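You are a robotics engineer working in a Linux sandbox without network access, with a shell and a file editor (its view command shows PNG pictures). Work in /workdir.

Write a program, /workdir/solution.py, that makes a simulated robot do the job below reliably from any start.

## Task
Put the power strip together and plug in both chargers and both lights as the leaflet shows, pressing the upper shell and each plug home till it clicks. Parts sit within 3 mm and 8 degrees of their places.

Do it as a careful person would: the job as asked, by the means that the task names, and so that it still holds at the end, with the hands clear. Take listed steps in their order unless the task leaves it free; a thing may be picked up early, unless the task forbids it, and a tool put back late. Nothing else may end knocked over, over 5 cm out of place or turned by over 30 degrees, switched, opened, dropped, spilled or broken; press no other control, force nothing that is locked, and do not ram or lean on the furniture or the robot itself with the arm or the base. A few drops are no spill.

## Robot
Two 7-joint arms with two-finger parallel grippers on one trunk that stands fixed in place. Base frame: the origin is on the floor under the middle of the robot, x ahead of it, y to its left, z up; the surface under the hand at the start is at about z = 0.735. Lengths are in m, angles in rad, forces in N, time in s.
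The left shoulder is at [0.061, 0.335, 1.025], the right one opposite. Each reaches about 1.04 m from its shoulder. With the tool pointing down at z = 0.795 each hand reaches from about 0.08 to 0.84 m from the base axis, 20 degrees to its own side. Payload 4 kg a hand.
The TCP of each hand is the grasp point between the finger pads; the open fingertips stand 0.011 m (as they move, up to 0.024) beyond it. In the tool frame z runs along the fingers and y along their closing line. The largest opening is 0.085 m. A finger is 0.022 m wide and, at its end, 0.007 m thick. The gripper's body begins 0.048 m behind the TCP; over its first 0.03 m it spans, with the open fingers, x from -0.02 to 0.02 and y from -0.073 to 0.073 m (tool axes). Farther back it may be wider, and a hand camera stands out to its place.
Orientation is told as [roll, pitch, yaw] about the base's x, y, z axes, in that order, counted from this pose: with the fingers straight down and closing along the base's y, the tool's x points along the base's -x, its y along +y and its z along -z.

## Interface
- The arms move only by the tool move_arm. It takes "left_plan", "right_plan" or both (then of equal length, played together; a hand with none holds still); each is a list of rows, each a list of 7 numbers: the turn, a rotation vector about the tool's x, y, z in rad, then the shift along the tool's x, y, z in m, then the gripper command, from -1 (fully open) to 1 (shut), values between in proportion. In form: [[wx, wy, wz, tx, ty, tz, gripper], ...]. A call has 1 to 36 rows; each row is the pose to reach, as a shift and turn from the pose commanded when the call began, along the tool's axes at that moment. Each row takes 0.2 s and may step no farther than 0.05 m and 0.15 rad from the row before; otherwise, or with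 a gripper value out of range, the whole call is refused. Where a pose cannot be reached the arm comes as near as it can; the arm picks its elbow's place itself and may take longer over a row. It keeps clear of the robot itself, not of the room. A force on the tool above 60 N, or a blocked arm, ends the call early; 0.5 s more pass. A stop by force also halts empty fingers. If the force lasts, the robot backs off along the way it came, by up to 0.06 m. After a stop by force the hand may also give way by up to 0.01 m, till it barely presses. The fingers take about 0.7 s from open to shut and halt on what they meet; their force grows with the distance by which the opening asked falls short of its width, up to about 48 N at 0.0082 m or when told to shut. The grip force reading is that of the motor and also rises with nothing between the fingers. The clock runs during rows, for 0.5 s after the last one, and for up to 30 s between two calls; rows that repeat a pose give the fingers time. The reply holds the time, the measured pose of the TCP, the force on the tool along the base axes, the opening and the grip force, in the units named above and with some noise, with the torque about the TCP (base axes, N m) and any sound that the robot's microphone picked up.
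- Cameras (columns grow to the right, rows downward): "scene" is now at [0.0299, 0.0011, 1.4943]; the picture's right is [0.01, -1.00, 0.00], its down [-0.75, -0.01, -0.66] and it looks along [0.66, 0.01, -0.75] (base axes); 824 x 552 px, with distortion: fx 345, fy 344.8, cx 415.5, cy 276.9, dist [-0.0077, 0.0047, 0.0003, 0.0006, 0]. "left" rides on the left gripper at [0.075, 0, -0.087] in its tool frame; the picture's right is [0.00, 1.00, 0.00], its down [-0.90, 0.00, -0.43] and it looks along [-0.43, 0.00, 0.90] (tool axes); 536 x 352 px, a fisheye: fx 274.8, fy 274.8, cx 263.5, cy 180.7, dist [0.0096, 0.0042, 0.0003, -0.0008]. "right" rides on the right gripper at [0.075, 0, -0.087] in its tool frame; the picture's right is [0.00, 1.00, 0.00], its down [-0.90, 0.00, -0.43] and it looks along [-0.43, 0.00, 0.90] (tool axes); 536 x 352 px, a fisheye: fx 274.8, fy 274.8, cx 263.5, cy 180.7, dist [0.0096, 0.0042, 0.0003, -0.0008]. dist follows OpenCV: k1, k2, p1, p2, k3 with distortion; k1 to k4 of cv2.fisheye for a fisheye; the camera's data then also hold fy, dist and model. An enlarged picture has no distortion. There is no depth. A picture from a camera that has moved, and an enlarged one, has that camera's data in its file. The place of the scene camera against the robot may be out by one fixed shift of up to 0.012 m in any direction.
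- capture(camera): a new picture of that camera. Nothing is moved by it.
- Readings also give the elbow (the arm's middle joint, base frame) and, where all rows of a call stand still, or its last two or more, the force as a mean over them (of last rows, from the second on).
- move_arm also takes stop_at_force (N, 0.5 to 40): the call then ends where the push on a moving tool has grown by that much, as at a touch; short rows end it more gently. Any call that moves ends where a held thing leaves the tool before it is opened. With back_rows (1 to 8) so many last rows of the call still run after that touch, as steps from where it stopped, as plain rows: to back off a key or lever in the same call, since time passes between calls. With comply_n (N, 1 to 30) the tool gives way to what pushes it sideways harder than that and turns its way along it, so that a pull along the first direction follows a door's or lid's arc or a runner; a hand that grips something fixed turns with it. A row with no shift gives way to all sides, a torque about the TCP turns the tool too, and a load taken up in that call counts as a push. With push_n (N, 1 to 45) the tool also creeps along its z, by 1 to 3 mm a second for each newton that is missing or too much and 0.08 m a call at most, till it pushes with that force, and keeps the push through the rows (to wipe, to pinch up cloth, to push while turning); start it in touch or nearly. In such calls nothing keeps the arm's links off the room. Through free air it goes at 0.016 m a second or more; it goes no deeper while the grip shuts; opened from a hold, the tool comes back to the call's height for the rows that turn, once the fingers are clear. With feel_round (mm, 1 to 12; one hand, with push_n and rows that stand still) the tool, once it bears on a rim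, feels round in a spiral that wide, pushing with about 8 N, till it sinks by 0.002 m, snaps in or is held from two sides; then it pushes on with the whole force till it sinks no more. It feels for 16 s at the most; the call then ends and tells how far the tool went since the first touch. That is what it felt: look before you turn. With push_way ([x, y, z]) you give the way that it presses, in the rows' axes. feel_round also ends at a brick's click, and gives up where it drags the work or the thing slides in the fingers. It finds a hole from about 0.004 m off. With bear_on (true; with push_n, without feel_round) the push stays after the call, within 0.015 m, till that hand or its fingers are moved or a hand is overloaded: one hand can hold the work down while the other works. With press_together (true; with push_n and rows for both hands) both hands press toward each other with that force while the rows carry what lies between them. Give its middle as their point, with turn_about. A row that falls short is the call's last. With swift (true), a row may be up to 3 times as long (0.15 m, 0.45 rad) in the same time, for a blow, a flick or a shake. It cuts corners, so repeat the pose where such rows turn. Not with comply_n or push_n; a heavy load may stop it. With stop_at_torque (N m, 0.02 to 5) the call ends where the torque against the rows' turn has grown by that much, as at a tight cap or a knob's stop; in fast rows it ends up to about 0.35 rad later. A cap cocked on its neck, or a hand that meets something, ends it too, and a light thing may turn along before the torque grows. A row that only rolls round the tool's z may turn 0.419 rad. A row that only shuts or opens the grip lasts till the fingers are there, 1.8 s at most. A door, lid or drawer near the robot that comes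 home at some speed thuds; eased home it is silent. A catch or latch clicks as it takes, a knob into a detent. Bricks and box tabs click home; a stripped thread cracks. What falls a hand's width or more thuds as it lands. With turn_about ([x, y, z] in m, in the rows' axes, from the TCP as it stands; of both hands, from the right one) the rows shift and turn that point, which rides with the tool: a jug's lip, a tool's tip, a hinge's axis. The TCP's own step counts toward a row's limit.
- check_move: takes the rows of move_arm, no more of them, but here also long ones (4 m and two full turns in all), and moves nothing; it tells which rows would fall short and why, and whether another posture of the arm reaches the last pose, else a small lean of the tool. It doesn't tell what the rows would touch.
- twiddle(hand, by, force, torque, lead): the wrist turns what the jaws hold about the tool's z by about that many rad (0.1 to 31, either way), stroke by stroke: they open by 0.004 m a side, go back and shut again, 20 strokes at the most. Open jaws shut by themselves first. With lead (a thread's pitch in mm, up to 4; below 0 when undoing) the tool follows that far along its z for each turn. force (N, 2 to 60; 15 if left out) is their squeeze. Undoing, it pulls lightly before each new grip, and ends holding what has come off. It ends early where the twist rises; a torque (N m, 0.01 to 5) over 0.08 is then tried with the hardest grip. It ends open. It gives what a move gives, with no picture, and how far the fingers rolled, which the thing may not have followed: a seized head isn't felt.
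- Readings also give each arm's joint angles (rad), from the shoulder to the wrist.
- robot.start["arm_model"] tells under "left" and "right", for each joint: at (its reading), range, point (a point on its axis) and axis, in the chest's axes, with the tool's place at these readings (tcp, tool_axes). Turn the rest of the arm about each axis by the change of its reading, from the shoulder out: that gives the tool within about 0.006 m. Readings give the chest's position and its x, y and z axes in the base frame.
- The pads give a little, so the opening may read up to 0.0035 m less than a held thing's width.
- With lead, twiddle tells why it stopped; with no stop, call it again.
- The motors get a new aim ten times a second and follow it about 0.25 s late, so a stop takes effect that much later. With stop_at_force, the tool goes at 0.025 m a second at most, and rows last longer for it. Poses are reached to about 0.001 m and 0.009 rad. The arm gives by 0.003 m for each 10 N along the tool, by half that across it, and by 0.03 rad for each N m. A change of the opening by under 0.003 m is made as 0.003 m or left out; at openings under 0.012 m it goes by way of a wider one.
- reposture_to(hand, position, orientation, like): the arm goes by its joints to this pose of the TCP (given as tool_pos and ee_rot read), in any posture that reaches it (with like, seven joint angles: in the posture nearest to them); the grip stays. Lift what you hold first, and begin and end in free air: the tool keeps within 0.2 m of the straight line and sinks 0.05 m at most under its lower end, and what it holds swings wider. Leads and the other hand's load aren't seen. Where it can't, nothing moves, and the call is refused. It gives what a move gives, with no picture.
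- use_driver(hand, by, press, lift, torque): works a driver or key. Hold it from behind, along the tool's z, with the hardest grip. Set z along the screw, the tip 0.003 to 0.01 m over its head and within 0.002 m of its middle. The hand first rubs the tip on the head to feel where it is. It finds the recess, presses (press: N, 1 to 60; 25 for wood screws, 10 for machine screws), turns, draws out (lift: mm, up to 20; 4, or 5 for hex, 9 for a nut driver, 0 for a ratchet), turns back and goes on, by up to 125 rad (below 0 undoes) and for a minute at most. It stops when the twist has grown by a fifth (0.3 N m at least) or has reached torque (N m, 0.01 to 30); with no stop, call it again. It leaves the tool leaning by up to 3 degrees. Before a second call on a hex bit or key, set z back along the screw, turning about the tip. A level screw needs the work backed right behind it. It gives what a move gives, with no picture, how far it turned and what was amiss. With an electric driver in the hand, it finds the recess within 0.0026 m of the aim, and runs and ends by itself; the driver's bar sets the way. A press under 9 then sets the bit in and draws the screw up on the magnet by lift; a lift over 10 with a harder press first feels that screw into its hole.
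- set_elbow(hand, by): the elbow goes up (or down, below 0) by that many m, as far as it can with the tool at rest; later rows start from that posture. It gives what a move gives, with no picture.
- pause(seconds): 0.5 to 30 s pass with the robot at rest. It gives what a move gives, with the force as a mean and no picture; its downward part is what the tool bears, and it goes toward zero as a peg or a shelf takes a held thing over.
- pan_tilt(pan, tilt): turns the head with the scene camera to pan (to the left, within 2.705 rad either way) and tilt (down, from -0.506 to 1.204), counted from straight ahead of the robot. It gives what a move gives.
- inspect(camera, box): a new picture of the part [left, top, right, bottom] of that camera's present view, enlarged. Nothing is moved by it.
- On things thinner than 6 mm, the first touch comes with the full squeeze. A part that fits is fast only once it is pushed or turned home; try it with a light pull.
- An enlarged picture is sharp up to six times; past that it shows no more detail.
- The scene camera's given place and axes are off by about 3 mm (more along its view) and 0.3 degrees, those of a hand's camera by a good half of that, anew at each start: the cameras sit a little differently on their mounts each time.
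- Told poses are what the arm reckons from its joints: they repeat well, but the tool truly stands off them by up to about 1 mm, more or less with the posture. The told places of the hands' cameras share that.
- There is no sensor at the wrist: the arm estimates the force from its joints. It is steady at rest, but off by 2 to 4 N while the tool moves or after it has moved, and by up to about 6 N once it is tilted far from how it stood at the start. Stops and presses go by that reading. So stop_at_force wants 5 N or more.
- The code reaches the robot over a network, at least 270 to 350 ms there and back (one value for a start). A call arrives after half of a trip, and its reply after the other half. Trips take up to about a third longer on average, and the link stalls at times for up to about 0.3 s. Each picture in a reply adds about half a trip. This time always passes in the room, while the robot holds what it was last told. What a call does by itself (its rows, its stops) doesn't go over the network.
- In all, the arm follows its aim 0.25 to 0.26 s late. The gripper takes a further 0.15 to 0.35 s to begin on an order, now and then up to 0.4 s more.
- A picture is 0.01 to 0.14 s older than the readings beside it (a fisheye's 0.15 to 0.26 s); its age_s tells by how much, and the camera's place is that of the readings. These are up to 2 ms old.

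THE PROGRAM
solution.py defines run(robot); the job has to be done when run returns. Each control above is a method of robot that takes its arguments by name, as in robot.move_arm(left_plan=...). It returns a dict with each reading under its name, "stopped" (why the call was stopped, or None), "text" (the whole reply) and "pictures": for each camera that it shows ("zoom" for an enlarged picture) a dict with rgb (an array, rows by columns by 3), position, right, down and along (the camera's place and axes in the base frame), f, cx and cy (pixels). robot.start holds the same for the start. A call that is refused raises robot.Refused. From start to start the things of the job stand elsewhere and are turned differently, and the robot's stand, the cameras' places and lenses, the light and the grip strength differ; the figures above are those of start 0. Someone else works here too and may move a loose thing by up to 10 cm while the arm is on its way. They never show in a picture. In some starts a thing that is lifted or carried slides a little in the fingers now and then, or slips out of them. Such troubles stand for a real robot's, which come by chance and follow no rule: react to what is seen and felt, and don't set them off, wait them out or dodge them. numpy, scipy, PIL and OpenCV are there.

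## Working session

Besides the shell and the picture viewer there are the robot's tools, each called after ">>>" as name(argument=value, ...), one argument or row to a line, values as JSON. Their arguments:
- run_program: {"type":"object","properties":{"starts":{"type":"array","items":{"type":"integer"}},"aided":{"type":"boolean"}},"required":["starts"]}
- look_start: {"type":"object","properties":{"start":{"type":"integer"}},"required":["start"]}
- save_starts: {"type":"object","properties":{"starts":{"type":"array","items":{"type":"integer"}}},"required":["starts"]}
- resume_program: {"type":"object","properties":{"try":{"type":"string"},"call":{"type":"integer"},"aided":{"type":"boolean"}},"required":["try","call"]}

Start 0 reads:
clock: 0.0
left_tool_pos: [0.4431, 0.1201, 1.056]
left_ee_rot: [0.002, 0.002, -0.002]
left_wrist_force: [0.0, 0.0, 0.0]
left_torque: [0.0, 0.0, 0.0]
left_grip_width: 0.0852
left_gripper_force: 0.0
left_joint angles: [0.159, 0.354, -0.494, 1.438, 0.168, 1.393, 2.489]
left_elbow: [0.2022, 0.313, 1.421]
right_tool_pos: [0.4963, -0.221, 1.047]
right_ee_rot: [0.0, 0.0, -0.004]
right_wrist_force: [0.0, 0.0, 0.0]
right_torque: [0.0, 0.0, 0.0]
right_grip_width: 0.0852
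right_gripper_force: 0.0
right_joint angles: [-0.401, 0.559, -1.101, 1.407, 0.496, 1.471, 2.454]
right_elbow: [0.2569, -0.4241, 1.385]
chest position: [-0.0, -0.0002, 1.0247]
chest axes: [[1.0, -0.0004, 0.0], [0.0004, 1.0, 0.0], [0.0, 0.0, 1.0]]
head pan, tilt: [0.012, 0.853]
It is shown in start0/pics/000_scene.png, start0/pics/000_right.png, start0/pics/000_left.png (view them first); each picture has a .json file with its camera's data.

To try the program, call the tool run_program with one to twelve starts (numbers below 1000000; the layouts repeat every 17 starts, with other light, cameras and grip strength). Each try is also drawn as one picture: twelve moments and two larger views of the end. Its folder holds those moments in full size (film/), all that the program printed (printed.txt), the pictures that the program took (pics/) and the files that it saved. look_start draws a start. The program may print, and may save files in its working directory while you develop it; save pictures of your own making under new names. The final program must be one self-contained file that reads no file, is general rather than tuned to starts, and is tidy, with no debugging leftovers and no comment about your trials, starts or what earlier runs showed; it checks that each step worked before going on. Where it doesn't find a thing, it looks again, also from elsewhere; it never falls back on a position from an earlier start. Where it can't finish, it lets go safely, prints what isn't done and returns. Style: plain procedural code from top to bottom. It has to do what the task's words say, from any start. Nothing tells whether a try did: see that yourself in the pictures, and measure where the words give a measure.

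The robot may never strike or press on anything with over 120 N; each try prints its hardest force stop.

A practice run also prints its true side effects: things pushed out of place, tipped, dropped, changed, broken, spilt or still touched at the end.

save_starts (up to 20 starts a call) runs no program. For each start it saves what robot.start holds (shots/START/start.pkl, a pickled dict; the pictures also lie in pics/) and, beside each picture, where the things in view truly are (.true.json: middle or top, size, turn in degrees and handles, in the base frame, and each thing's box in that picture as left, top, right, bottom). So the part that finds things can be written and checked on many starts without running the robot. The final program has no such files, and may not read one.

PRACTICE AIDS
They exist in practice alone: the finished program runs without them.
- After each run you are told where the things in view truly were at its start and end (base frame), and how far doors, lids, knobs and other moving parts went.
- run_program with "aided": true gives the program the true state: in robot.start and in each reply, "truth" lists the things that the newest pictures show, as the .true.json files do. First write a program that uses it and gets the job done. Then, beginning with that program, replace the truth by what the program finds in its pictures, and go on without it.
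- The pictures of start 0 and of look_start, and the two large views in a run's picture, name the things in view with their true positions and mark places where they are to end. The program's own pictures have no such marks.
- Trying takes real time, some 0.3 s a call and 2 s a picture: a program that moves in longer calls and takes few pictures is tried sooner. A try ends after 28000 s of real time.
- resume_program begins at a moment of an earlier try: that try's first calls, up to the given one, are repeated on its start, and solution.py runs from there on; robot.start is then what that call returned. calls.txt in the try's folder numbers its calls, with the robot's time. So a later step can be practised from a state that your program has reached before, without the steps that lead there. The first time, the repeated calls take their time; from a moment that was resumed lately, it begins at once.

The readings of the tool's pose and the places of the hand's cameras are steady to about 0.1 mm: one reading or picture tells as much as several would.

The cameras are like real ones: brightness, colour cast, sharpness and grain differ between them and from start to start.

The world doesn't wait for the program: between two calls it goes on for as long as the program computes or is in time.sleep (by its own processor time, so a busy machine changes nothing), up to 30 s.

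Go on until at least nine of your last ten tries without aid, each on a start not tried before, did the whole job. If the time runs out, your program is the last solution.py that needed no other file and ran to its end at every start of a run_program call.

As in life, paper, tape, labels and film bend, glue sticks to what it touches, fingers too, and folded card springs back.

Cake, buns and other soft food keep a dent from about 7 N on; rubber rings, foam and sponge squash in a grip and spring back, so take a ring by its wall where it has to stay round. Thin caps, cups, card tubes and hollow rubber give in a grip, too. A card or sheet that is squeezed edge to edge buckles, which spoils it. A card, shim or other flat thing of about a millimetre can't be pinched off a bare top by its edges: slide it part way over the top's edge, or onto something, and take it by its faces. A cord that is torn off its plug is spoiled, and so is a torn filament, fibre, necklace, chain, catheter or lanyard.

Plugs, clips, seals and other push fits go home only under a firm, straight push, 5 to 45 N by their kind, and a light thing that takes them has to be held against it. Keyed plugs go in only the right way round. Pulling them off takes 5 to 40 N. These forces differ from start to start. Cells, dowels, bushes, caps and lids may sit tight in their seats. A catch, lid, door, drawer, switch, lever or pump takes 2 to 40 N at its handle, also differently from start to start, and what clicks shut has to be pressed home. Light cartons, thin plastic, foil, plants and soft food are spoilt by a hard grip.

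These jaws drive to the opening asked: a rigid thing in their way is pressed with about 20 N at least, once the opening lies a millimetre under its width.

```bash
cd /workdir; ls -laR . | head -50; cat start0/pics/*.json; nproc; free -g; python3 -V
```

```text
.:
total 16
drwxr-xr-x  4 agent agent 4096 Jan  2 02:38 .
drwxr-xr-x 22 root  root  4096 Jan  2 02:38 ..
drwxr-xr-x  2 agent agent 4096 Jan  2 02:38 pics
drwxr-xr-x  3 agent agent 4096 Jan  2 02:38 start0

./pics:
total 8
drwxr-xr-x 2 agent agent 4096 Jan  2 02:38 .
drwxr-xr-x 4 agent agent 4096 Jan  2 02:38 ..

./start0:
total 12
drwxr-xr-x 3 agent agent 4096 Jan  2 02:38 .
drwxr-xr-x 4 agent agent 4096 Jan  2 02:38 ..
drwxr-xr-x 2 agent agent 4096 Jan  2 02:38 pics

./start0/pics:
total 1132
drwxr-xr-x 2 agent agent   4096 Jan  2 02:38 .
drwxr-xr-x 3 agent agent   4096 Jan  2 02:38 ..
-rw-r--r-- 1 agent agent    270 Jan  1  1970 000_left.json
-rw-r--r-- 1 agent agent 254727 Jan  1  1970 000_left.png
-rw-r--r-- 1 agent agent    272 Jan  1  1970 000_right.json
-rw-r--r-- 1 agent agent 311662 Jan  1  1970 000_right.png
-rw-r--r-- 1 agent agent    276 Jan  1  1970 000_scene.json
-rw-r--r-- 1 agent agent 563643 Jan  1  1970 000_scene.png
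{"position": [0.3682, 0.1199, 1.144], "right": [0.0021, 1.0, 0.0023], "down": [0.9032, -0.0029, 0.4292], "along": [0.4292, 0.0012, -0.9032], "f": 274.8, "cx": 263.5, "cy": 180.7, "fy": 274.8, "dist": [0.0096, 0.0042, 0.0003, -0.0008], "model": "fisheye", "age_s": 0.212}{"position": [0.422, -0.2211, 1.1336], "right": [0.0031, 1.0, 0.0008], "down": [0.9031, -0.0032, 0.4296], "along": [0.4296, -0.0005, -0.9031], "f": 274.8, "cx": 263.5, "cy": 180.7, "fy": 274.8, "dist": [0.0096, 0.0042, 0.0003, -0.0008], "model": "fisheye", "age_s": 0.178}{"position": [0.0299, 0.0011, 1.4943], "right": [0.0118, -0.9999, 0.0], "down": [-0.7534, -0.0089, -0.6575], "along": [0.6575, 0.0077, -0.7534], "f": 345.0, "cx": 415.5, "cy": 276.9, "fy": 344.8, "dist": [-0.0077, 0.0047, 0.0003, 0.0006, 0], "model": "radial", "age_s": 0.047}2
               total        used        free      shared  buff/cache   available
Mem:               3           0           3           0           0           3
Swap:              0           0           0
Python 3.13.15
```

View /workdir/start0/pics/000_scene.png

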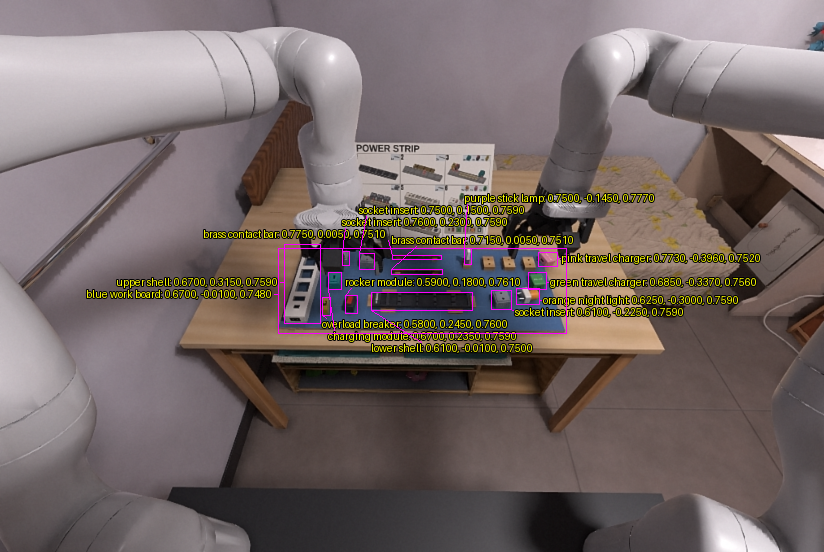

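View /workdir/start0/pics/000_right.png

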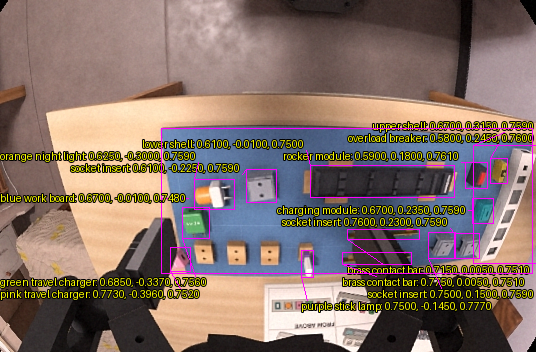

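View /workdir/start0/pics/000_left.png

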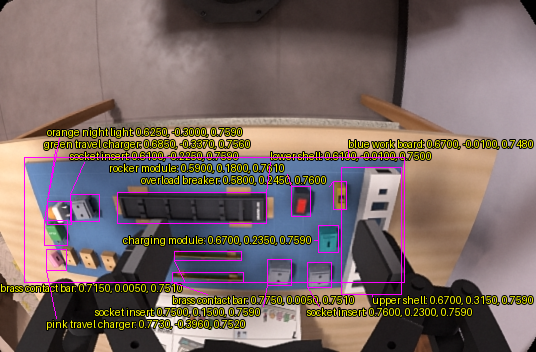

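>>> save_starts(
  starts=[0,1,2,3,4,5,6,7,8,9,10,11,12,13,14,15,16],
)

```text
shots/0: start.pkl, pics/000_scene.true.json, pics/000_right.true.json, pics/000_left.true.json
shots/1: start.pkl, pics/000_scene.true.json, pics/000_right.true.json, pics/000_left.true.json
shots/2: start.pkl, pics/000_scene.true.json, pics/000_right.true.json, pics/000_left.true.json
shots/3: start.pkl, pics/000_scene.true.json, pics/000_right.true.json, pics/000_left.true.json
shots/4: start.pkl, pics/000_scene.true.json, pics/000_right.true.json, pics/000_left.true.json
shots/5: start.pkl, pics/000_scene.true.json, pics/000_right.true.json, pics/000_left.true.json
shots/6: start.pkl, pics/000_scene.true.json, pics/000_right.true.json, pics/000_left.true.json
shots/7: start.pkl, pics/000_scene.true.json, pics/000_right.true.json, pics/000_left.true.json
shots/8: start.pkl, pics/000_scene.true.json, pics/000_right.true.json, pics/000_left.true.json
shots/9: start.pkl, pics/000_scene.true.json, pics/000_right.true.json, pics/000_left.true.json
shots/10: start.pkl, pics/000_scene.true.json, pics/000_right.true.json, pics/000_left.true.json
shots/11: start.pkl, pics/000_scene.true.json, pics/000_right.true.json, pics/000_left.true.json
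shots/12: start.pkl, pics/000_scene.true.json, pics/000_right.true.json, pics/000_left.true.json
shots/13: start.pkl, pics/000_scene.true.json, pics/000_right.true.json, pics/000_left.true.json
shots/14: start.pkl, pics/000_scene.true.json, pics/000_right.true.json, pics/000_left.true.json
shots/15: start.pkl, pics/000_scene.true.json, pics/000_right.true.json, pics/000_left.true.json
shots/16: start.pkl, pics/000_scene.true.json, pics/000_right.true.json, pics/000_left.true.json
```

```bash
cd /workdir; ls shots/0 shots/0/pics; cat shots/0/pics/000_scene.true.json; echo; python3 -c "
import pickle
d=pickle.load(open('shots/0/start.pkl','rb'))
for k,v in d.items():
    if k=='pictures':
        for c,p in v.items(): print(c,{a:(b if a!='rgb' else b.shape) for a,b in p.items()})
    else: print(k,':',v)
"
```

```text
shots/0:
pics
start.pkl

shots/0/pics:
000_left.json
000_left.png
000_left.true.json
000_right.json
000_right.png
000_right.true.json
000_scene.json
000_scene.png
000_scene.true.json
{"time_s": 0.0, "things": [{"name": "brass contact bar", "centre": [0.715, 0.005, 0.751], "size": [0.147, 0.003, 0.014], "yaw": -90.0, "tilt": 0, "foot_top_z": [0.744, 0.757], "box": [391, 269, 442, 274]}, {"name": "brass contact bar", "centre": [0.775, 0.005, 0.751], "size": [0.147, 0.003, 0.014], "yaw": -90.0, "tilt": 0, "foot_top_z": [0.744, 0.757], "box": [392, 255, 441, 259]}, {"name": "overload breaker", "centre": [0.58, 0.245, 0.76], "size": [0.014, 0.04, 0.033], "yaw": -84.0, "tilt": 0, "foot_top_z": [0.744, 0.777], "box": [322, 297, 330, 315]}, {"name": "rocker module", "centre": [0.59, 0.18, 0.761], "size": [0.022, 0.04, 0.034], "yaw": -95.0, "tilt": 0, "foot_top_z": [0.744, 0.777], "box": [345, 295, 357, 313]}, {"name": "charging module", "centre": [0.67, 0.235, 0.759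], "size": [0.03, 0.04, 0.03], "yaw": -86.0, "tilt": 0, "foot_top_z": [0.744, 0.774], "box": [328, 272, 341, 289]}, {"name": "socket insert", "centre": [0.76, 0.23, 0.759], "size": [0.04, 0.04, 0.03], "yaw": -87.0, "tilt": 0, "foot_top_z": [0.744, 0.774], "box": [342, 251, 349, 265]}, {"name": "socket insert", "centre": [0.75, 0.15, 0.759], "size": [0.04, 0.04, 0.03], "yaw": -96.0, "tilt": 0, "foot_top_z": [0.744, 0.774], "box": [359, 253, 374, 269]}, {"name": "socket insert", "centre": [0.61, -0.225, 0.759], "size": [0.04, 0.04, 0.03], "yaw": -82.0, "tilt": 0, "foot_top_z": [0.744, 0.774], "box": [491, 290, 511, 309]}, {"name": "upper shell", "centre": [0.67, 0.315, 0.759], "size": [0.27, 0.054, 0.03], "yaw": 0.0, "tilt": 0, "foot_top_z": [0.744, 0.773], "box": [284, 244, 320, 323]}, {"name": "green travel charger", "centre": [0.685, -0.337, 0.756], "size": [0.024, 0.036, 0.055], "yaw": -138.0, "tilt": 90, "foot_top_z": [0.744, 0.768], "box": [528, 272, 546, 289]}, {"name": "pink travel charger", "centre": [0.773, -0.396, 0.752], "size": [0.024, 0.036, 0.055], "yaw": -90.0, "tilt": 76, "foot_top_z": [0.731, 0.773], "box": [538, 252, 557, 266]}, {"name": "orange night light", "centre": [0.625, -0.3, 0.759], "size": [0.03, 0.036, 0.059], "yaw": -82.0, "tilt": 90, "foot_top_z": [0.744, 0.774], "box": [516, 288, 539, 304]}, {"name": "purple stick lamp", "centre": [0.75, -0.145, 0.777], "size": [0.012, 0.02, 0.061], "yaw": -90.0, "tilt": 0, "foot_top_z": [0.747, 0.808], "box": [464, 248, 471, 264]}, {"name": "lower shell", "centre": [0.61, -0.01, 0.75], "size": [0.27, 0.054, 0.012], "yaw": -90.0, "tilt": 0, "foot_top_z": [0.744, 0.756], "box": [371, 292, 472, 310]}, {"name": "blue work board", "centre": [0.67, -0.01, 0.748], "size": [0.74, 0.3, 0.026], "yaw": -90.0, "tilt":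 0, "foot_top_z": [0.735, 0.761], "box": [278, 248, 566, 333]}]}
stopped : None
text : clock: 0.0
left_tool_pos: [0.4431, 0.1201, 1.056]
left_ee_rot: [0.002, 0.002, -0.002]
left_wrist_force: [0.0, 0.0, 0.0]
left_torque: [0.0, 0.0, 0.0]
left_grip_width: 0.0852
left_gripper_force: 0.0
left_joint angles: [0.159, 0.354, -0.494, 1.438, 0.168, 1.393, 2.489]
left_elbow: [0.2022, 0.313, 1.421]
right_tool_pos: [0.4963, -0.221, 1.047]
right_ee_rot: [0.0, 0.0, -0.004]
right_wrist_force: [0.0, 0.0, 0.0]
right_torque: [0.0, 0.0, 0.0]
right_grip_width: 0.0852
right_gripper_force: 0.0
right_joint angles: [-0.401, 0.559, -1.101, 1.407, 0.496, 1.471, 2.454]
right_elbow: [0.2569, -0.4241, 1.385]
chest position: [-0.0, -0.0002, 1.0247]
chest axes: [[1.0, -0.0004, 0.0], [0.0004, 1.0, 0.0], [0.0, 0.0, 1.0]]
head pan, tilt: [0.012, 0.853]
clock : 0.0
left_tool_pos : [0.4431, 0.1201, 1.056]
left_ee_rot : [0.002, 0.002, -0.002]
left_wrist_force : [0.0, 0.0, 0.0]
left_torque : [0.0, 0.0, 0.0]
left_grip_width : 0.0852
left_gripper_force : 0.0
left_joint angles : [0.159, 0.354, -0.494, 1.438, 0.168, 1.393, 2.489]
left_elbow : [0.2022, 0.313, 1.421]
right_tool_pos : [0.4963, -0.221, 1.047]
right_ee_rot : [0.0, 0.0, -0.004]
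right_wrist_force : [0.0, 0.0, 0.0]
right_torque : [0.0, 0.0, 0.0]
right_grip_width : 0.0852
right_gripper_force : 0.0
right_joint angles : [-0.401, 0.559, -1.101, 1.407, 0.496, 1.471, 2.454]
right_elbow : [0.2569, -0.4241, 1.385]
chest position : [-0.0, -0.0002, 1.0247]
chest axes : [[1.0, -0.0004, 0.0], [0.0004, 1.0, 0.0], [0.0, 0.0, 1.0]]
head pan, tilt : [0.012, 0.853]
scene {'position': array([2.9900e-02, 1.1000e-03, 1.4943e+00]), 'right': array([ 0.0118, -0.9999,  0.    ]), 'down': array([-0.7534, -0.0089, -0.6575]), 'along': array([ 0.6575,  0.0077, -0.7534]), 'f': 345.0, 'cx': 415.5, 'cy': 276.9, 'fy': 344.8, 'dist': array([-0.0077,  0.0047,  0.0003,  0.0006,  0.    ]), 'model': 'radial', 'age_s': 0.047, 'rgb': (552, 824, 3)}
right {'position': array([ 0.422 , -0.2211,  1.1336]), 'right': array([3.1e-03, 1.0e+00, 8.0e-04]), 'down': array([ 0.9031, -0.0032,  0.4296]), 'along': array([ 4.296e-01, -5.000e-04, -9.031e-01]), 'f': 274.8, 'cx': 263.5, 'cy': 180.7, 'fy': 274.8, 'dist': array([ 0.0096,  0.0042,  0.0003, -0.0008]), 'model': 'fisheye', 'age_s': 0.178, 'rgb': (352, 536, 3)}
left {'position': array([0.3682, 0.1199, 1.144 ]), 'right': array([0.0021, 1.    , 0.0023]), 'down': array([ 0.9032, -0.0029,  0.4292]), 'along': array([ 0.4292,  0.0012, -0.9032]), 'f': 274.8, 'cx': 263.5, 'cy': 180.7, 'fy': 274.8, 'dist': array([ 0.0096,  0.0042,  0.0003, -0.0008]), 'model': 'fisheye', 'age_s': 0.212, 'rgb': (352, 536, 3)}
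arm_model : {'left': {'at': [0.15813, 0.35378, -0.49306, 1.43833, 0.16825, 1.3933, 2.48849], 'range': [[-3.05433, 3.05433], [-2.19911, 2.19911], [-3.05433, 3.05433], [0.03491, 2.53073], [-3.05433, 3.05433], [-2.04204, 2.04204], [-3.05433, 3.05433]], 'point': [[0.06, 0.33, -0.1284], [0.0608, 0.3353, 0.0], [0.1338, 0.3301, 0.1974], [0.2021, 0.3135, 0.3957], [0.3611, 0.1835, 0.3596], [0.4436, 0.1198, 0.3407], [0.4433, 0.12, 0.1732]], 'axis': [[0.0, 0.0, -1.0], [0.1575, 0.9875, 0.0], [0.3421, -0.0546, 0.9381], [0.5772, 0.8, -0.164], [0.7802, -0.5995, -0.1785], [0.6094, 0.7929, 0.0008], [-0.001, 0.0018, -1.0]], 'slides': [False, False, False, False, False, False, False], 'tcp': [0.4432, 0.1203, 0.0312], 'tool_axes': [[-1.0, 0.0022, 0.001], [0.0022, 1.0, 0.0018], [-0.001, 0.0018, -1.0]]}, 'right': {'at': [-0.4016, 0.55903, -1.102, 1.40743, 0.49498, 1.47219, 2.45481], 'range': [[-3.05433, 3.05433], [-2.19911, 2.19911], [-3.05433, 3.05433], [0.03491, 2.53073], [-3.05433, 3.05433], [-2.04204, 2.04204], [-3.05433, 3.05433]], 'point': [[0.06, -0.33, -0.1284], [0.0579, -0.3349, 0.0], [0.1581, -0.3844, 0.1783], [0.2575, -0.4235, 0.3597], [0.415, -0.2879, 0.3422], [0.4966, -0.2212, 0.3317], [0.4964, -0.221, 0.1643]], 'axis': [[0.0, 0.0, 1.0], [0.3909, 0.9205, 0.0], [-0.4882, 0.2073, -0.8477], [-0.5195, 0.7115, 0.4732], [-0.7713, -0.6288, 0.0986], [-0.6318, 0.7751, 0.0005], [0.0004, -0.0003, 1.0]], 'slides': [False, False, False, False, False, False, False], 'tcp': [0.4963, -0.2209, 0.0222], 'tool_axes': [[-1.0, 0.0029, 0.0004], [0.0029, 1.0, 0.0003], [-0.0004, 0.0003, -1.0]]}}
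```

```bash
cd /workdir; python3 -c "
import json,glob
for s in range(17):
    T={}
    print('start',s)
    seen=set()
    for c in ['scene','left','right']:
        for t in json.load(open(f'shots/{s}/pics/000_{c}.true.json'))['things']:
            k=(t['name'],tuple(t['centre']))
            if k in seen: continue
            seen.add(k)
            print('   ',t['name'],t['centre'],t['size'],t['yaw'],t['tilt'],t['foot_top_z'],[ (a,b) for a,b in t.items() if a not in ('name','centre','size','yaw','tilt','foot_top_z','box')])
"
```

```text
start 0
    brass contact bar [0.715, 0.005, 0.751] [0.147, 0.003, 0.014] -90.0 0 [0.744, 0.757] []
    brass contact bar [0.775, 0.005, 0.751] [0.147, 0.003, 0.014] -90.0 0 [0.744, 0.757] []
    overload breaker [0.58, 0.245, 0.76] [0.014, 0.04, 0.033] -84.0 0 [0.744, 0.777] []
    rocker module [0.59, 0.18, 0.761] [0.022, 0.04, 0.034] -95.0 0 [0.744, 0.777] []
    charging module [0.67, 0.235, 0.759] [0.03, 0.04, 0.03] -86.0 0 [0.744, 0.774] []
    socket insert [0.76, 0.23, 0.759] [0.04, 0.04, 0.03] -87.0 0 [0.744, 0.774] []
    socket insert [0.75, 0.15, 0.759] [0.04, 0.04, 0.03] -96.0 0 [0.744, 0.774] []
    socket insert [0.61, -0.225, 0.759] [0.04, 0.04, 0.03] -82.0 0 [0.744, 0.774] []
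    upper shell [0.67, 0.315, 0.759] [0.27, 0.054, 0.03] 0.0 0 [0.744, 0.773] []
    green travel charger [0.685, -0.337, 0.756] [0.024, 0.036, 0.055] -138.0 90 [0.744, 0.768] []
    pink travel charger [0.773, -0.396, 0.752] [0.024, 0.036, 0.055] -90.0 76 [0.731, 0.773] []
    orange night light [0.625, -0.3, 0.759] [0.03, 0.036, 0.059] -82.0 90 [0.744, 0.774] []
    purple stick lamp [0.75, -0.145, 0.777] [0.012, 0.02, 0.061] -90.0 0 [0.747, 0.808] []
    lower shell [0.61, -0.01, 0.75] [0.27, 0.054, 0.012] -90.0 0 [0.744, 0.756] []
    blue work board [0.67, -0.01, 0.748] [0.74, 0.3, 0.026] -90.0 0 [0.735, 0.761] []
start 1
    brass contact bar [0.715, 0.155, 0.751] [0.147, 0.003, 0.014] -90.0 0 [0.744, 0.757] []
    brass contact bar [0.775, 0.155, 0.751] [0.147, 0.003, 0.014] -90.0 0 [0.744, 0.757] []
    overload breaker [0.58, 0.395, 0.76] [0.014, 0.04, 0.033] -84.0 0 [0.744, 0.777] []
    rocker module [0.59, 0.33, 0.761] [0.022, 0.04, 0.034] -95.0 0 [0.744, 0.777] []
    charging module [0.67, 0.385, 0.759] [0.03, 0.04, 0.03] -86.0 0 [0.744, 0.774] []
    socket insert [0.76, 0.38, 0.759] [0.04, 0.04, 0.03] -87.0 0 [0.744, 0.774] []
    socket insert [0.75, 0.3, 0.759] [0.04, 0.04, 0.03] -96.0 0 [0.744, 0.774] []
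    socket insert [0.603, -0.155, 0.759] [0.04, 0.04, 0.03] 118.0 0 [0.744, 0.774] []
    upper shell [0.67, 0.465, 0.759] [0.27, 0.054, 0.03] 0.0 0 [0.744, 0.773] []
    green travel charger [0.78, -0.273, 0.747] [0.024, 0.036, 0.055] 8.0 90 [0.735, 0.759] []
    pink travel charger [0.74, -0.223, 0.756] [0.024, 0.036, 0.055] -96.0 90 [0.744, 0.768] []
    orange night light [0.798, -0.137, 0.759] [0.03, 0.036, 0.059] -123.0 90 [0.744, 0.774] []
    purple stick lamp [0.75, 0.005, 0.777] [0.012, 0.02, 0.061] -90.0 0 [0.747, 0.808] []
    lower shell [0.61, 0.14, 0.75] [0.27, 0.054, 0.012] -90.0 0 [0.744, 0.756] []
    blue work board [0.67, 0.14, 0.748] [0.74, 0.3, 0.026] -90.0 0 [0.735, 0.761] []
start 2
    brass contact bar [0.715, 0.055, 0.751] [0.147, 0.003, 0.014] -90.0 0 [0.744, 0.757] []
    brass contact bar [0.775, 0.055, 0.751] [0.147, 0.003, 0.014] -90.0 0 [0.744, 0.757] []
    overload breaker [0.58, 0.295, 0.76] [0.014, 0.04, 0.033] -84.0 0 [0.744, 0.777] []
    rocker module [0.59, 0.23, 0.761] [0.022, 0.04, 0.034] -95.0 0 [0.744, 0.777] []
    charging module [0.67, 0.285, 0.759] [0.03, 0.04, 0.03] -86.0 0 [0.744, 0.774] []
    socket insert [0.76, 0.28, 0.759] [0.04, 0.04, 0.03] -87.0 0 [0.744, 0.774] []
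    socket insert [0.75, 0.2, 0.759] [0.04, 0.04, 0.03] -96.0 0 [0.744, 0.774] []
    socket insert [0.628, -0.292, 0.759] [0.04, 0.04, 0.03] 28.0 0 [0.744, 0.774] []
    upper shell [0.67, 0.365, 0.759] [0.27, 0.054, 0.03] 0.0 0 [0.744, 0.773] []
    green travel charger [0.877, -0.3, 0.747] [0.024, 0.036, 0.055] -65.0 90 [0.735, 0.759] []
    pink travel charger [0.802, -0.352, 0.747] [0.024, 0.036, 0.055] -39.0 90 [0.735, 0.759] []
    orange night light [0.549, -0.25, 0.759] [0.03, 0.036, 0.059] 118.0 90 [0.744, 0.774] []
    purple stick lamp [0.75, -0.095, 0.777] [0.012, 0.02, 0.061] -90.0 0 [0.747, 0.808] []
    lower shell [0.61, 0.04, 0.75] [0.27, 0.054, 0.012] -90.0 0 [0.744, 0.756] []
    blue work board [0.67, 0.04, 0.748] [0.74, 0.3, 0.026] -90.0 0 [0.735, 0.761] []
start 3
    brass contact bar [0.715, 0.105, 0.751] [0.147, 0.003, 0.014] -90.0 0 [0.744, 0.757] []
    brass contact bar [0.775, 0.105, 0.751] [0.147, 0.003, 0.014] -90.0 0 [0.744, 0.757] []
    overload breaker [0.58, 0.345, 0.76] [0.014, 0.04, 0.033] -84.0 0 [0.744, 0.777] []
    rocker module [0.59, 0.28, 0.761] [0.022, 0.04, 0.034] -95.0 0 [0.744, 0.777] []
    charging module [0.67, 0.335, 0.759] [0.03, 0.04, 0.03] -86.0 0 [0.744, 0.774] []
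    socket insert [0.76, 0.33, 0.759] [0.04, 0.04, 0.03] -87.0 0 [0.744, 0.774] []
    socket insert [0.75, 0.25, 0.759] [0.04, 0.04, 0.03] -96.0 0 [0.744, 0.774] []
    socket insert [0.823, -0.227, 0.754] [0.04, 0.04, 0.03] -57.0 15 [0.735, 0.774] []
    upper shell [0.67, 0.415, 0.759] [0.27, 0.054, 0.03] 0.0 0 [0.744, 0.773] []
    green travel charger [0.75, -0.17, 0.773] [0.024, 0.036, 0.055] -90.0 0 [0.746, 0.801] []
    pink travel charger [0.597, -0.23, 0.756] [0.024, 0.036, 0.055] 33.0 90 [0.744, 0.768] []
    orange night light [0.686, -0.254, 0.759] [0.03, 0.036, 0.059] -31.0 90 [0.744, 0.774] []
    purple stick lamp [0.75, -0.045, 0.777] [0.012, 0.02, 0.061] -90.0 0 [0.747, 0.808] []
    lower shell [0.61, 0.09, 0.75] [0.27, 0.054, 0.012] -90.0 0 [0.744, 0.756] []
    blue work board [0.67, 0.09, 0.748] [0.74, 0.3, 0.026] -90.0 0 [0.735, 0.761] []
start 4
    brass contact bar [0.715, 0.155, 0.751] [0.147, 0.003, 0.014] -90.0 0 [0.744, 0.757] []
    brass contact bar [0.775, 0.155, 0.751] [0.147, 0.003, 0.014] -90.0 0 [0.744, 0.757] []
    overload breaker [0.58, 0.395, 0.76] [0.014, 0.04, 0.033] -84.0 0 [0.744, 0.777] []
    rocker module [0.59, 0.33, 0.761] [0.022, 0.04, 0.034] -95.0 0 [0.744, 0.777] []
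    charging module [0.67, 0.385, 0.759] [0.03, 0.04, 0.03] -86.0 0 [0.744, 0.774] []
    socket insert [0.76, 0.38, 0.759] [0.04, 0.04, 0.03] -87.0 0 [0.744, 0.774] []
    socket insert [0.75, 0.3, 0.759] [0.04, 0.04, 0.03] -96.0 0 [0.744, 0.774] []
    socket insert [0.61, -0.075, 0.759] [0.04, 0.04, 0.03] -82.0 0 [0.744, 0.774] []
    upper shell [0.67, 0.465, 0.759] [0.27, 0.054, 0.03] 0.0 0 [0.744, 0.773] []
    green travel charger [0.775, -0.256, 0.75] [0.024, 0.036, 0.055] -90.0 78 [0.732, 0.769] []
    pink travel charger [0.837, -0.192, 0.753] [0.024, 0.036, 0.055] 0.0 99 [0.735, 0.771] []
    orange night light [0.622, -0.161, 0.759] [0.03, 0.036, 0.059] -28.0 90 [0.744, 0.774] []
    purple stick lamp [0.75, 0.005, 0.777] [0.012, 0.02, 0.061] -90.0 0 [0.747, 0.808] []
    lower shell [0.61, 0.14, 0.75] [0.27, 0.054, 0.012] -90.0 0 [0.744, 0.756] []
    blue work board [0.67, 0.14, 0.748] [0.74, 0.3, 0.026] -90.0 0 [0.735, 0.761] []
start 5
    brass contact bar [0.715, 0.055, 0.751] [0.147, 0.003, 0.014] -90.0 0 [0.744, 0.757] []
    brass contact bar [0.775, 0.055, 0.751] [0.147, 0.003, 0.014] -90.0 0 [0.744, 0.757] []
    overload breaker [0.58, 0.295, 0.76] [0.014, 0.04, 0.033] -84.0 0 [0.744, 0.777] []
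    rocker module [0.59, 0.23, 0.761] [0.022, 0.04, 0.034] -95.0 0 [0.744, 0.777] []
    charging module [0.67, 0.285, 0.759] [0.03, 0.04, 0.03] -86.0 0 [0.744, 0.774] []
    socket insert [0.76, 0.28, 0.759] [0.04, 0.04, 0.03] -87.0 0 [0.744, 0.774] []
    socket insert [0.75, 0.2, 0.759] [0.04, 0.04, 0.03] -96.0 0 [0.744, 0.774] []
    socket insert [0.579, -0.259, 0.759] [0.04, 0.04, 0.03] -12.0 0 [0.744, 0.774] []
    upper shell [0.67, 0.365, 0.759] [0.27, 0.054, 0.03] 0.0 0 [0.744, 0.773] []
    green travel charger [0.65, -0.246, 0.756] [0.024, 0.036, 0.055] -71.0 90 [0.744, 0.768] []
    pink travel charger [0.861, -0.218, 0.747] [0.024, 0.036, 0.055] -86.0 90 [0.735, 0.759] []
    orange night light [0.733, -0.246, 0.775] [0.03, 0.036, 0.059] 42.0 0 [0.746, 0.805] []
    purple stick lamp [0.75, -0.095, 0.777] [0.012, 0.02, 0.061] -90.0 0 [0.747, 0.808] []
    lower shell [0.61, 0.04, 0.75] [0.27, 0.054, 0.012] -90.0 0 [0.744, 0.756] []
    blue work board [0.67, 0.04, 0.748] [0.74, 0.3, 0.026] -90.0 0 [0.735, 0.761] []
start 6
    brass contact bar [0.715, 0.005, 0.751] [0.147, 0.003, 0.014] -90.0 0 [0.744, 0.757] []
    brass contact bar [0.775, 0.005, 0.751] [0.147, 0.003, 0.014] -90.0 0 [0.744, 0.757] []
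    overload breaker [0.58, 0.245, 0.76] [0.014, 0.04, 0.033] -84.0 0 [0.744, 0.777] []
    rocker module [0.59, 0.18, 0.761] [0.022, 0.04, 0.034] -95.0 0 [0.744, 0.777] []
    charging module [0.67, 0.235, 0.759] [0.03, 0.04, 0.03] -86.0 0 [0.744, 0.774] []
    socket insert [0.76, 0.23, 0.759] [0.04, 0.04, 0.03] -87.0 0 [0.744, 0.774] []
    socket insert [0.75, 0.15, 0.759] [0.04, 0.04, 0.03] -96.0 0 [0.744, 0.774] []
    socket insert [0.863, -0.413, 0.75] [0.04, 0.04, 0.03] 130.0 0 [0.735, 0.765] []
    upper shell [0.67, 0.315, 0.759] [0.27, 0.054, 0.03] 0.0 0 [0.744, 0.773] []
    green travel charger [0.688, -0.299, 0.756] [0.024, 0.036, 0.055] -49.0 90 [0.744, 0.768] []
    pink travel charger [0.845, -0.277, 0.75] [0.024, 0.036, 0.055] 1.0 75 [0.731, 0.769] []
    orange night light [0.654, -0.359, 0.759] [0.03, 0.036, 0.059] 103.0 90 [0.744, 0.774] []
    purple stick lamp [0.75, -0.145, 0.777] [0.012, 0.02, 0.061] -90.0 0 [0.747, 0.808] []
    lower shell [0.61, -0.01, 0.75] [0.27, 0.054, 0.012] -90.0 0 [0.744, 0.756] []
    blue work board [0.67, -0.01, 0.748] [0.74, 0.3, 0.026] -90.0 0 [0.735, 0.761] []
start 7
    brass contact bar [0.715, 0.055, 0.751] [0.147, 0.003, 0.014] -90.0 0 [0.744, 0.757] []
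    brass contact bar [0.775, 0.055, 0.751] [0.147, 0.003, 0.014] -90.0 0 [0.744, 0.757] []
    overload breaker [0.58, 0.295, 0.76] [0.014, 0.04, 0.033] -84.0 0 [0.744, 0.777] []
    rocker module [0.59, 0.23, 0.761] [0.022, 0.04, 0.034] -95.0 0 [0.744, 0.777] []
    charging module [0.67, 0.285, 0.759] [0.03, 0.04, 0.03] -86.0 0 [0.744, 0.774] []
    socket insert [0.76, 0.28, 0.759] [0.04, 0.04, 0.03] -87.0 0 [0.744, 0.774] []
    socket insert [0.75, 0.2, 0.759] [0.04, 0.04, 0.03] -96.0 0 [0.744, 0.774] []
    socket insert [0.8, -0.343, 0.754] [0.04, 0.04, 0.03] -179.0 15 [0.735, 0.774] []
    upper shell [0.67, 0.365, 0.759] [0.27, 0.054, 0.03] 0.0 0 [0.744, 0.773] []
    green travel charger [0.623, -0.268, 0.756] [0.024, 0.036, 0.055] 75.0 90 [0.744, 0.768] []
    pink travel charger [0.686, -0.235, 0.756] [0.024, 0.036, 0.055] -98.0 90 [0.744, 0.768] []
    orange night light [0.714, -0.326, 0.759] [0.03, 0.036, 0.059] 91.0 90 [0.744, 0.774] []
    purple stick lamp [0.75, -0.095, 0.777] [0.012, 0.02, 0.061] -90.0 0 [0.747, 0.808] []
    lower shell [0.61, 0.04, 0.75] [0.27, 0.054, 0.012] -90.0 0 [0.744, 0.756] []
    blue work board [0.67, 0.04, 0.748] [0.74, 0.3, 0.026] -90.0 0 [0.735, 0.761] []
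start 8
    brass contact bar [0.715, 0.055, 0.751] [0.147, 0.003, 0.014] -90.0 0 [0.744, 0.757] []
    brass contact bar [0.775, 0.055, 0.751] [0.147, 0.003, 0.014] -90.0 0 [0.744, 0.757] []
    overload breaker [0.58, 0.295, 0.76] [0.014, 0.04, 0.033] -84.0 0 [0.744, 0.777] []
    rocker module [0.59, 0.23, 0.761] [0.022, 0.04, 0.034] -95.0 0 [0.744, 0.777] []
    charging module [0.67, 0.285, 0.759] [0.03, 0.04, 0.03] -86.0 0 [0.744, 0.774] []
    socket insert [0.76, 0.28, 0.759] [0.04, 0.04, 0.03] -87.0 0 [0.744, 0.774] []
    socket insert [0.75, 0.2, 0.759] [0.04, 0.04, 0.03] -96.0 0 [0.744, 0.774] []
    socket insert [0.61, -0.175, 0.759] [0.04, 0.04, 0.03] -82.0 0 [0.744, 0.774] []
    upper shell [0.67, 0.365, 0.759] [0.27, 0.054, 0.03] 0.0 0 [0.744, 0.773] []
    green travel charger [0.596, -0.257, 0.756] [0.024, 0.036, 0.055] 6.0 90 [0.744, 0.768] []
    pink travel charger [0.742, -0.318, 0.756] [0.024, 0.036, 0.055] -94.0 90 [0.744, 0.768] []
    orange night light [0.646, -0.236, 0.759] [0.03, 0.036, 0.059] -120.0 90 [0.744, 0.774] []
    purple stick lamp [0.75, -0.095, 0.777] [0.012, 0.02, 0.061] -90.0 0 [0.747, 0.808] []
    lower shell [0.61, 0.04, 0.75] [0.27, 0.054, 0.012] -90.0 0 [0.744, 0.756] []
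    blue work board [0.67, 0.04, 0.748] [0.74, 0.3, 0.026] -90.0 0 [0.735, 0.761] []Traceback (most recent call last):
  File "<string>", line 12, in <module>
    print('   ',t['name'],t['centre'],t['size'],t['yaw'],t['tilt'],t['foot_top_z'],[ (a,b) for a,b in t.items() if a not in ('name','centre','size','yaw','tilt','foot_top_z','box')])
                                      ~^^^^^^^^
KeyError: 'size'
```

```bash
cd /workdir; python3 -c "
import pickle,numpy as np,cv2
ims=[]
for s in range(17):
    d=pickle.load(open(f'shots/{s}/start.pkl','rb'))
    im=d['pictures']['scene']['rgb'][120:370,220:620]
    ims.append(im)
    print(s,d['left_tool_pos'],d['right_tool_pos'],d['head pan, tilt'],d['pictures']['scene']['position'],d['pictures']['scene']['f'],d['pictures']['left']['f'],d['pictures']['left']['rgb'].shape,d['pictures']['scene']['rgb'].shape)
ims+= [ims[0]*0]*3
g=np.vstack([np.hstack(ims[i*4:i*4+4]) for i in range(5)])
cv2.imwrite('/tmp/a.png',g[:,:,::-1])
"
```

```text
0 [0.4431, 0.1201, 1.056] [0.4963, -0.221, 1.047] [0.012, 0.853] [2.9900e-02 1.1000e-03 1.4943e+00] 345.0 274.8 (352, 536, 3) (552, 824, 3)
1 [0.4803, 0.2556, 1.0496] [0.4488, -0.1012, 1.0494] [0.169, 0.831] [0.03   0.0146 1.4964] 367.4 274.8 (352, 536, 3) (552, 824, 3)
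2 [0.4911, 0.2317, 1.0039] [0.4955, -0.223, 0.9813] [-0.009, 0.866] [ 2.9100e-02 -7.0000e-04  1.4933e+00] 348.7 274.8 (352, 536, 3) (552, 824, 3)
3 [0.4736, 0.2657, 1.0369] [0.5302, -0.1179, 1.0246] [0.038, 0.867] [0.0289 0.0033 1.4932] 331.3 274.8 (352, 536, 3) (552, 824, 3)
4 [0.4956, 0.3531, 1.0794] [0.4477, -0.1051, 1.0583] [0.171, 0.949] [0.0226 0.0136 1.4864] 430.2 274.8 (352, 536, 3) (552, 824, 3)
5 [0.5129, 0.2745, 1.0091] [0.444, -0.1212, 1.0798] [0.031, 0.859] [0.0296 0.0027 1.494 ] 359.9 274.8 (352, 536, 3) (552, 824, 3)
6 [0.4923, 0.2299, 0.9968] [0.4934, -0.2283, 0.9915] [-0.016, 0.838] [ 3.0800e-02 -1.4000e-03  1.4957e+00] 370.1 274.8 (352, 536, 3) (552, 824, 3)
7 [0.5002, 0.2891, 1.0146] [0.5042, -0.204, 1.0151] [0.157, 0.89] [0.0267 0.013  1.4914] 388.6 274.8 (352, 536, 3) (552, 824, 3)
8 [0.5441, 0.3121, 0.9923] [0.4996, -0.213, 1.0365] [-0.017, 0.834] [ 0.031  -0.0015  1.496 ] 397.5 274.8 (352, 536, 3) (552, 824, 3)
9 [0.4708, 0.2722, 1.0464] [0.5094, -0.1888, 1.0171] [0.019, 0.864] [0.0293 0.0016 1.4936] 380.1 274.8 (352, 536, 3) (552, 824, 3)
10 [0.4639, 0.2831, 1.0279] [0.4303, -0.1624, 1.0528] [0.162, 0.833] [0.0301 0.0141 1.4962] 420.4 274.8 (352, 536, 3) (552, 824, 3)
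11 [0.4949, 0.2246, 1.0502] [0.5138, -0.1764, 0.9923] [0.113, 0.867] [0.0285 0.0096 1.4932] 383.7 274.8 (352, 536, 3) (552, 824, 3)
12 [0.4753, 0.2643, 1.006] [0.3221, -0.5588, 1.0642] [0.202, 0.817] [0.0302 0.0176 1.4975] 404.5 274.8 (352, 536, 3) (552, 824, 3)
13 [0.4312, 0.1603, 1.0832] [0.4984, -0.2162, 1.0042] [0.054, 0.846] [0.0301 0.0046 1.495 ] 389.2 274.8 (352, 536, 3) (552, 824, 3)
14 [0.4708, 0.2714, 1.0299] [0.4952, -0.2247, 0.9892] [0.066, 0.799] [0.0329 0.006  1.4991] 384.8 274.8 (352, 536, 3) (552, 824, 3)
15 [0.5071, 0.1957, 0.9886] [0.5172, -0.1668, 0.9799] [0.042, 0.833] [0.0311 0.0035 1.4962] 369.8 274.8 (352, 536, 3) (552, 824, 3)
16 [0.4913, 0.2315, 0.9826] [0.4821, -0.251, 1.0476] [0.021, 0.845] [0.0305 0.0017 1.4952] 324.6 274.8 (352, 536, 3) (552, 824, 3)
```

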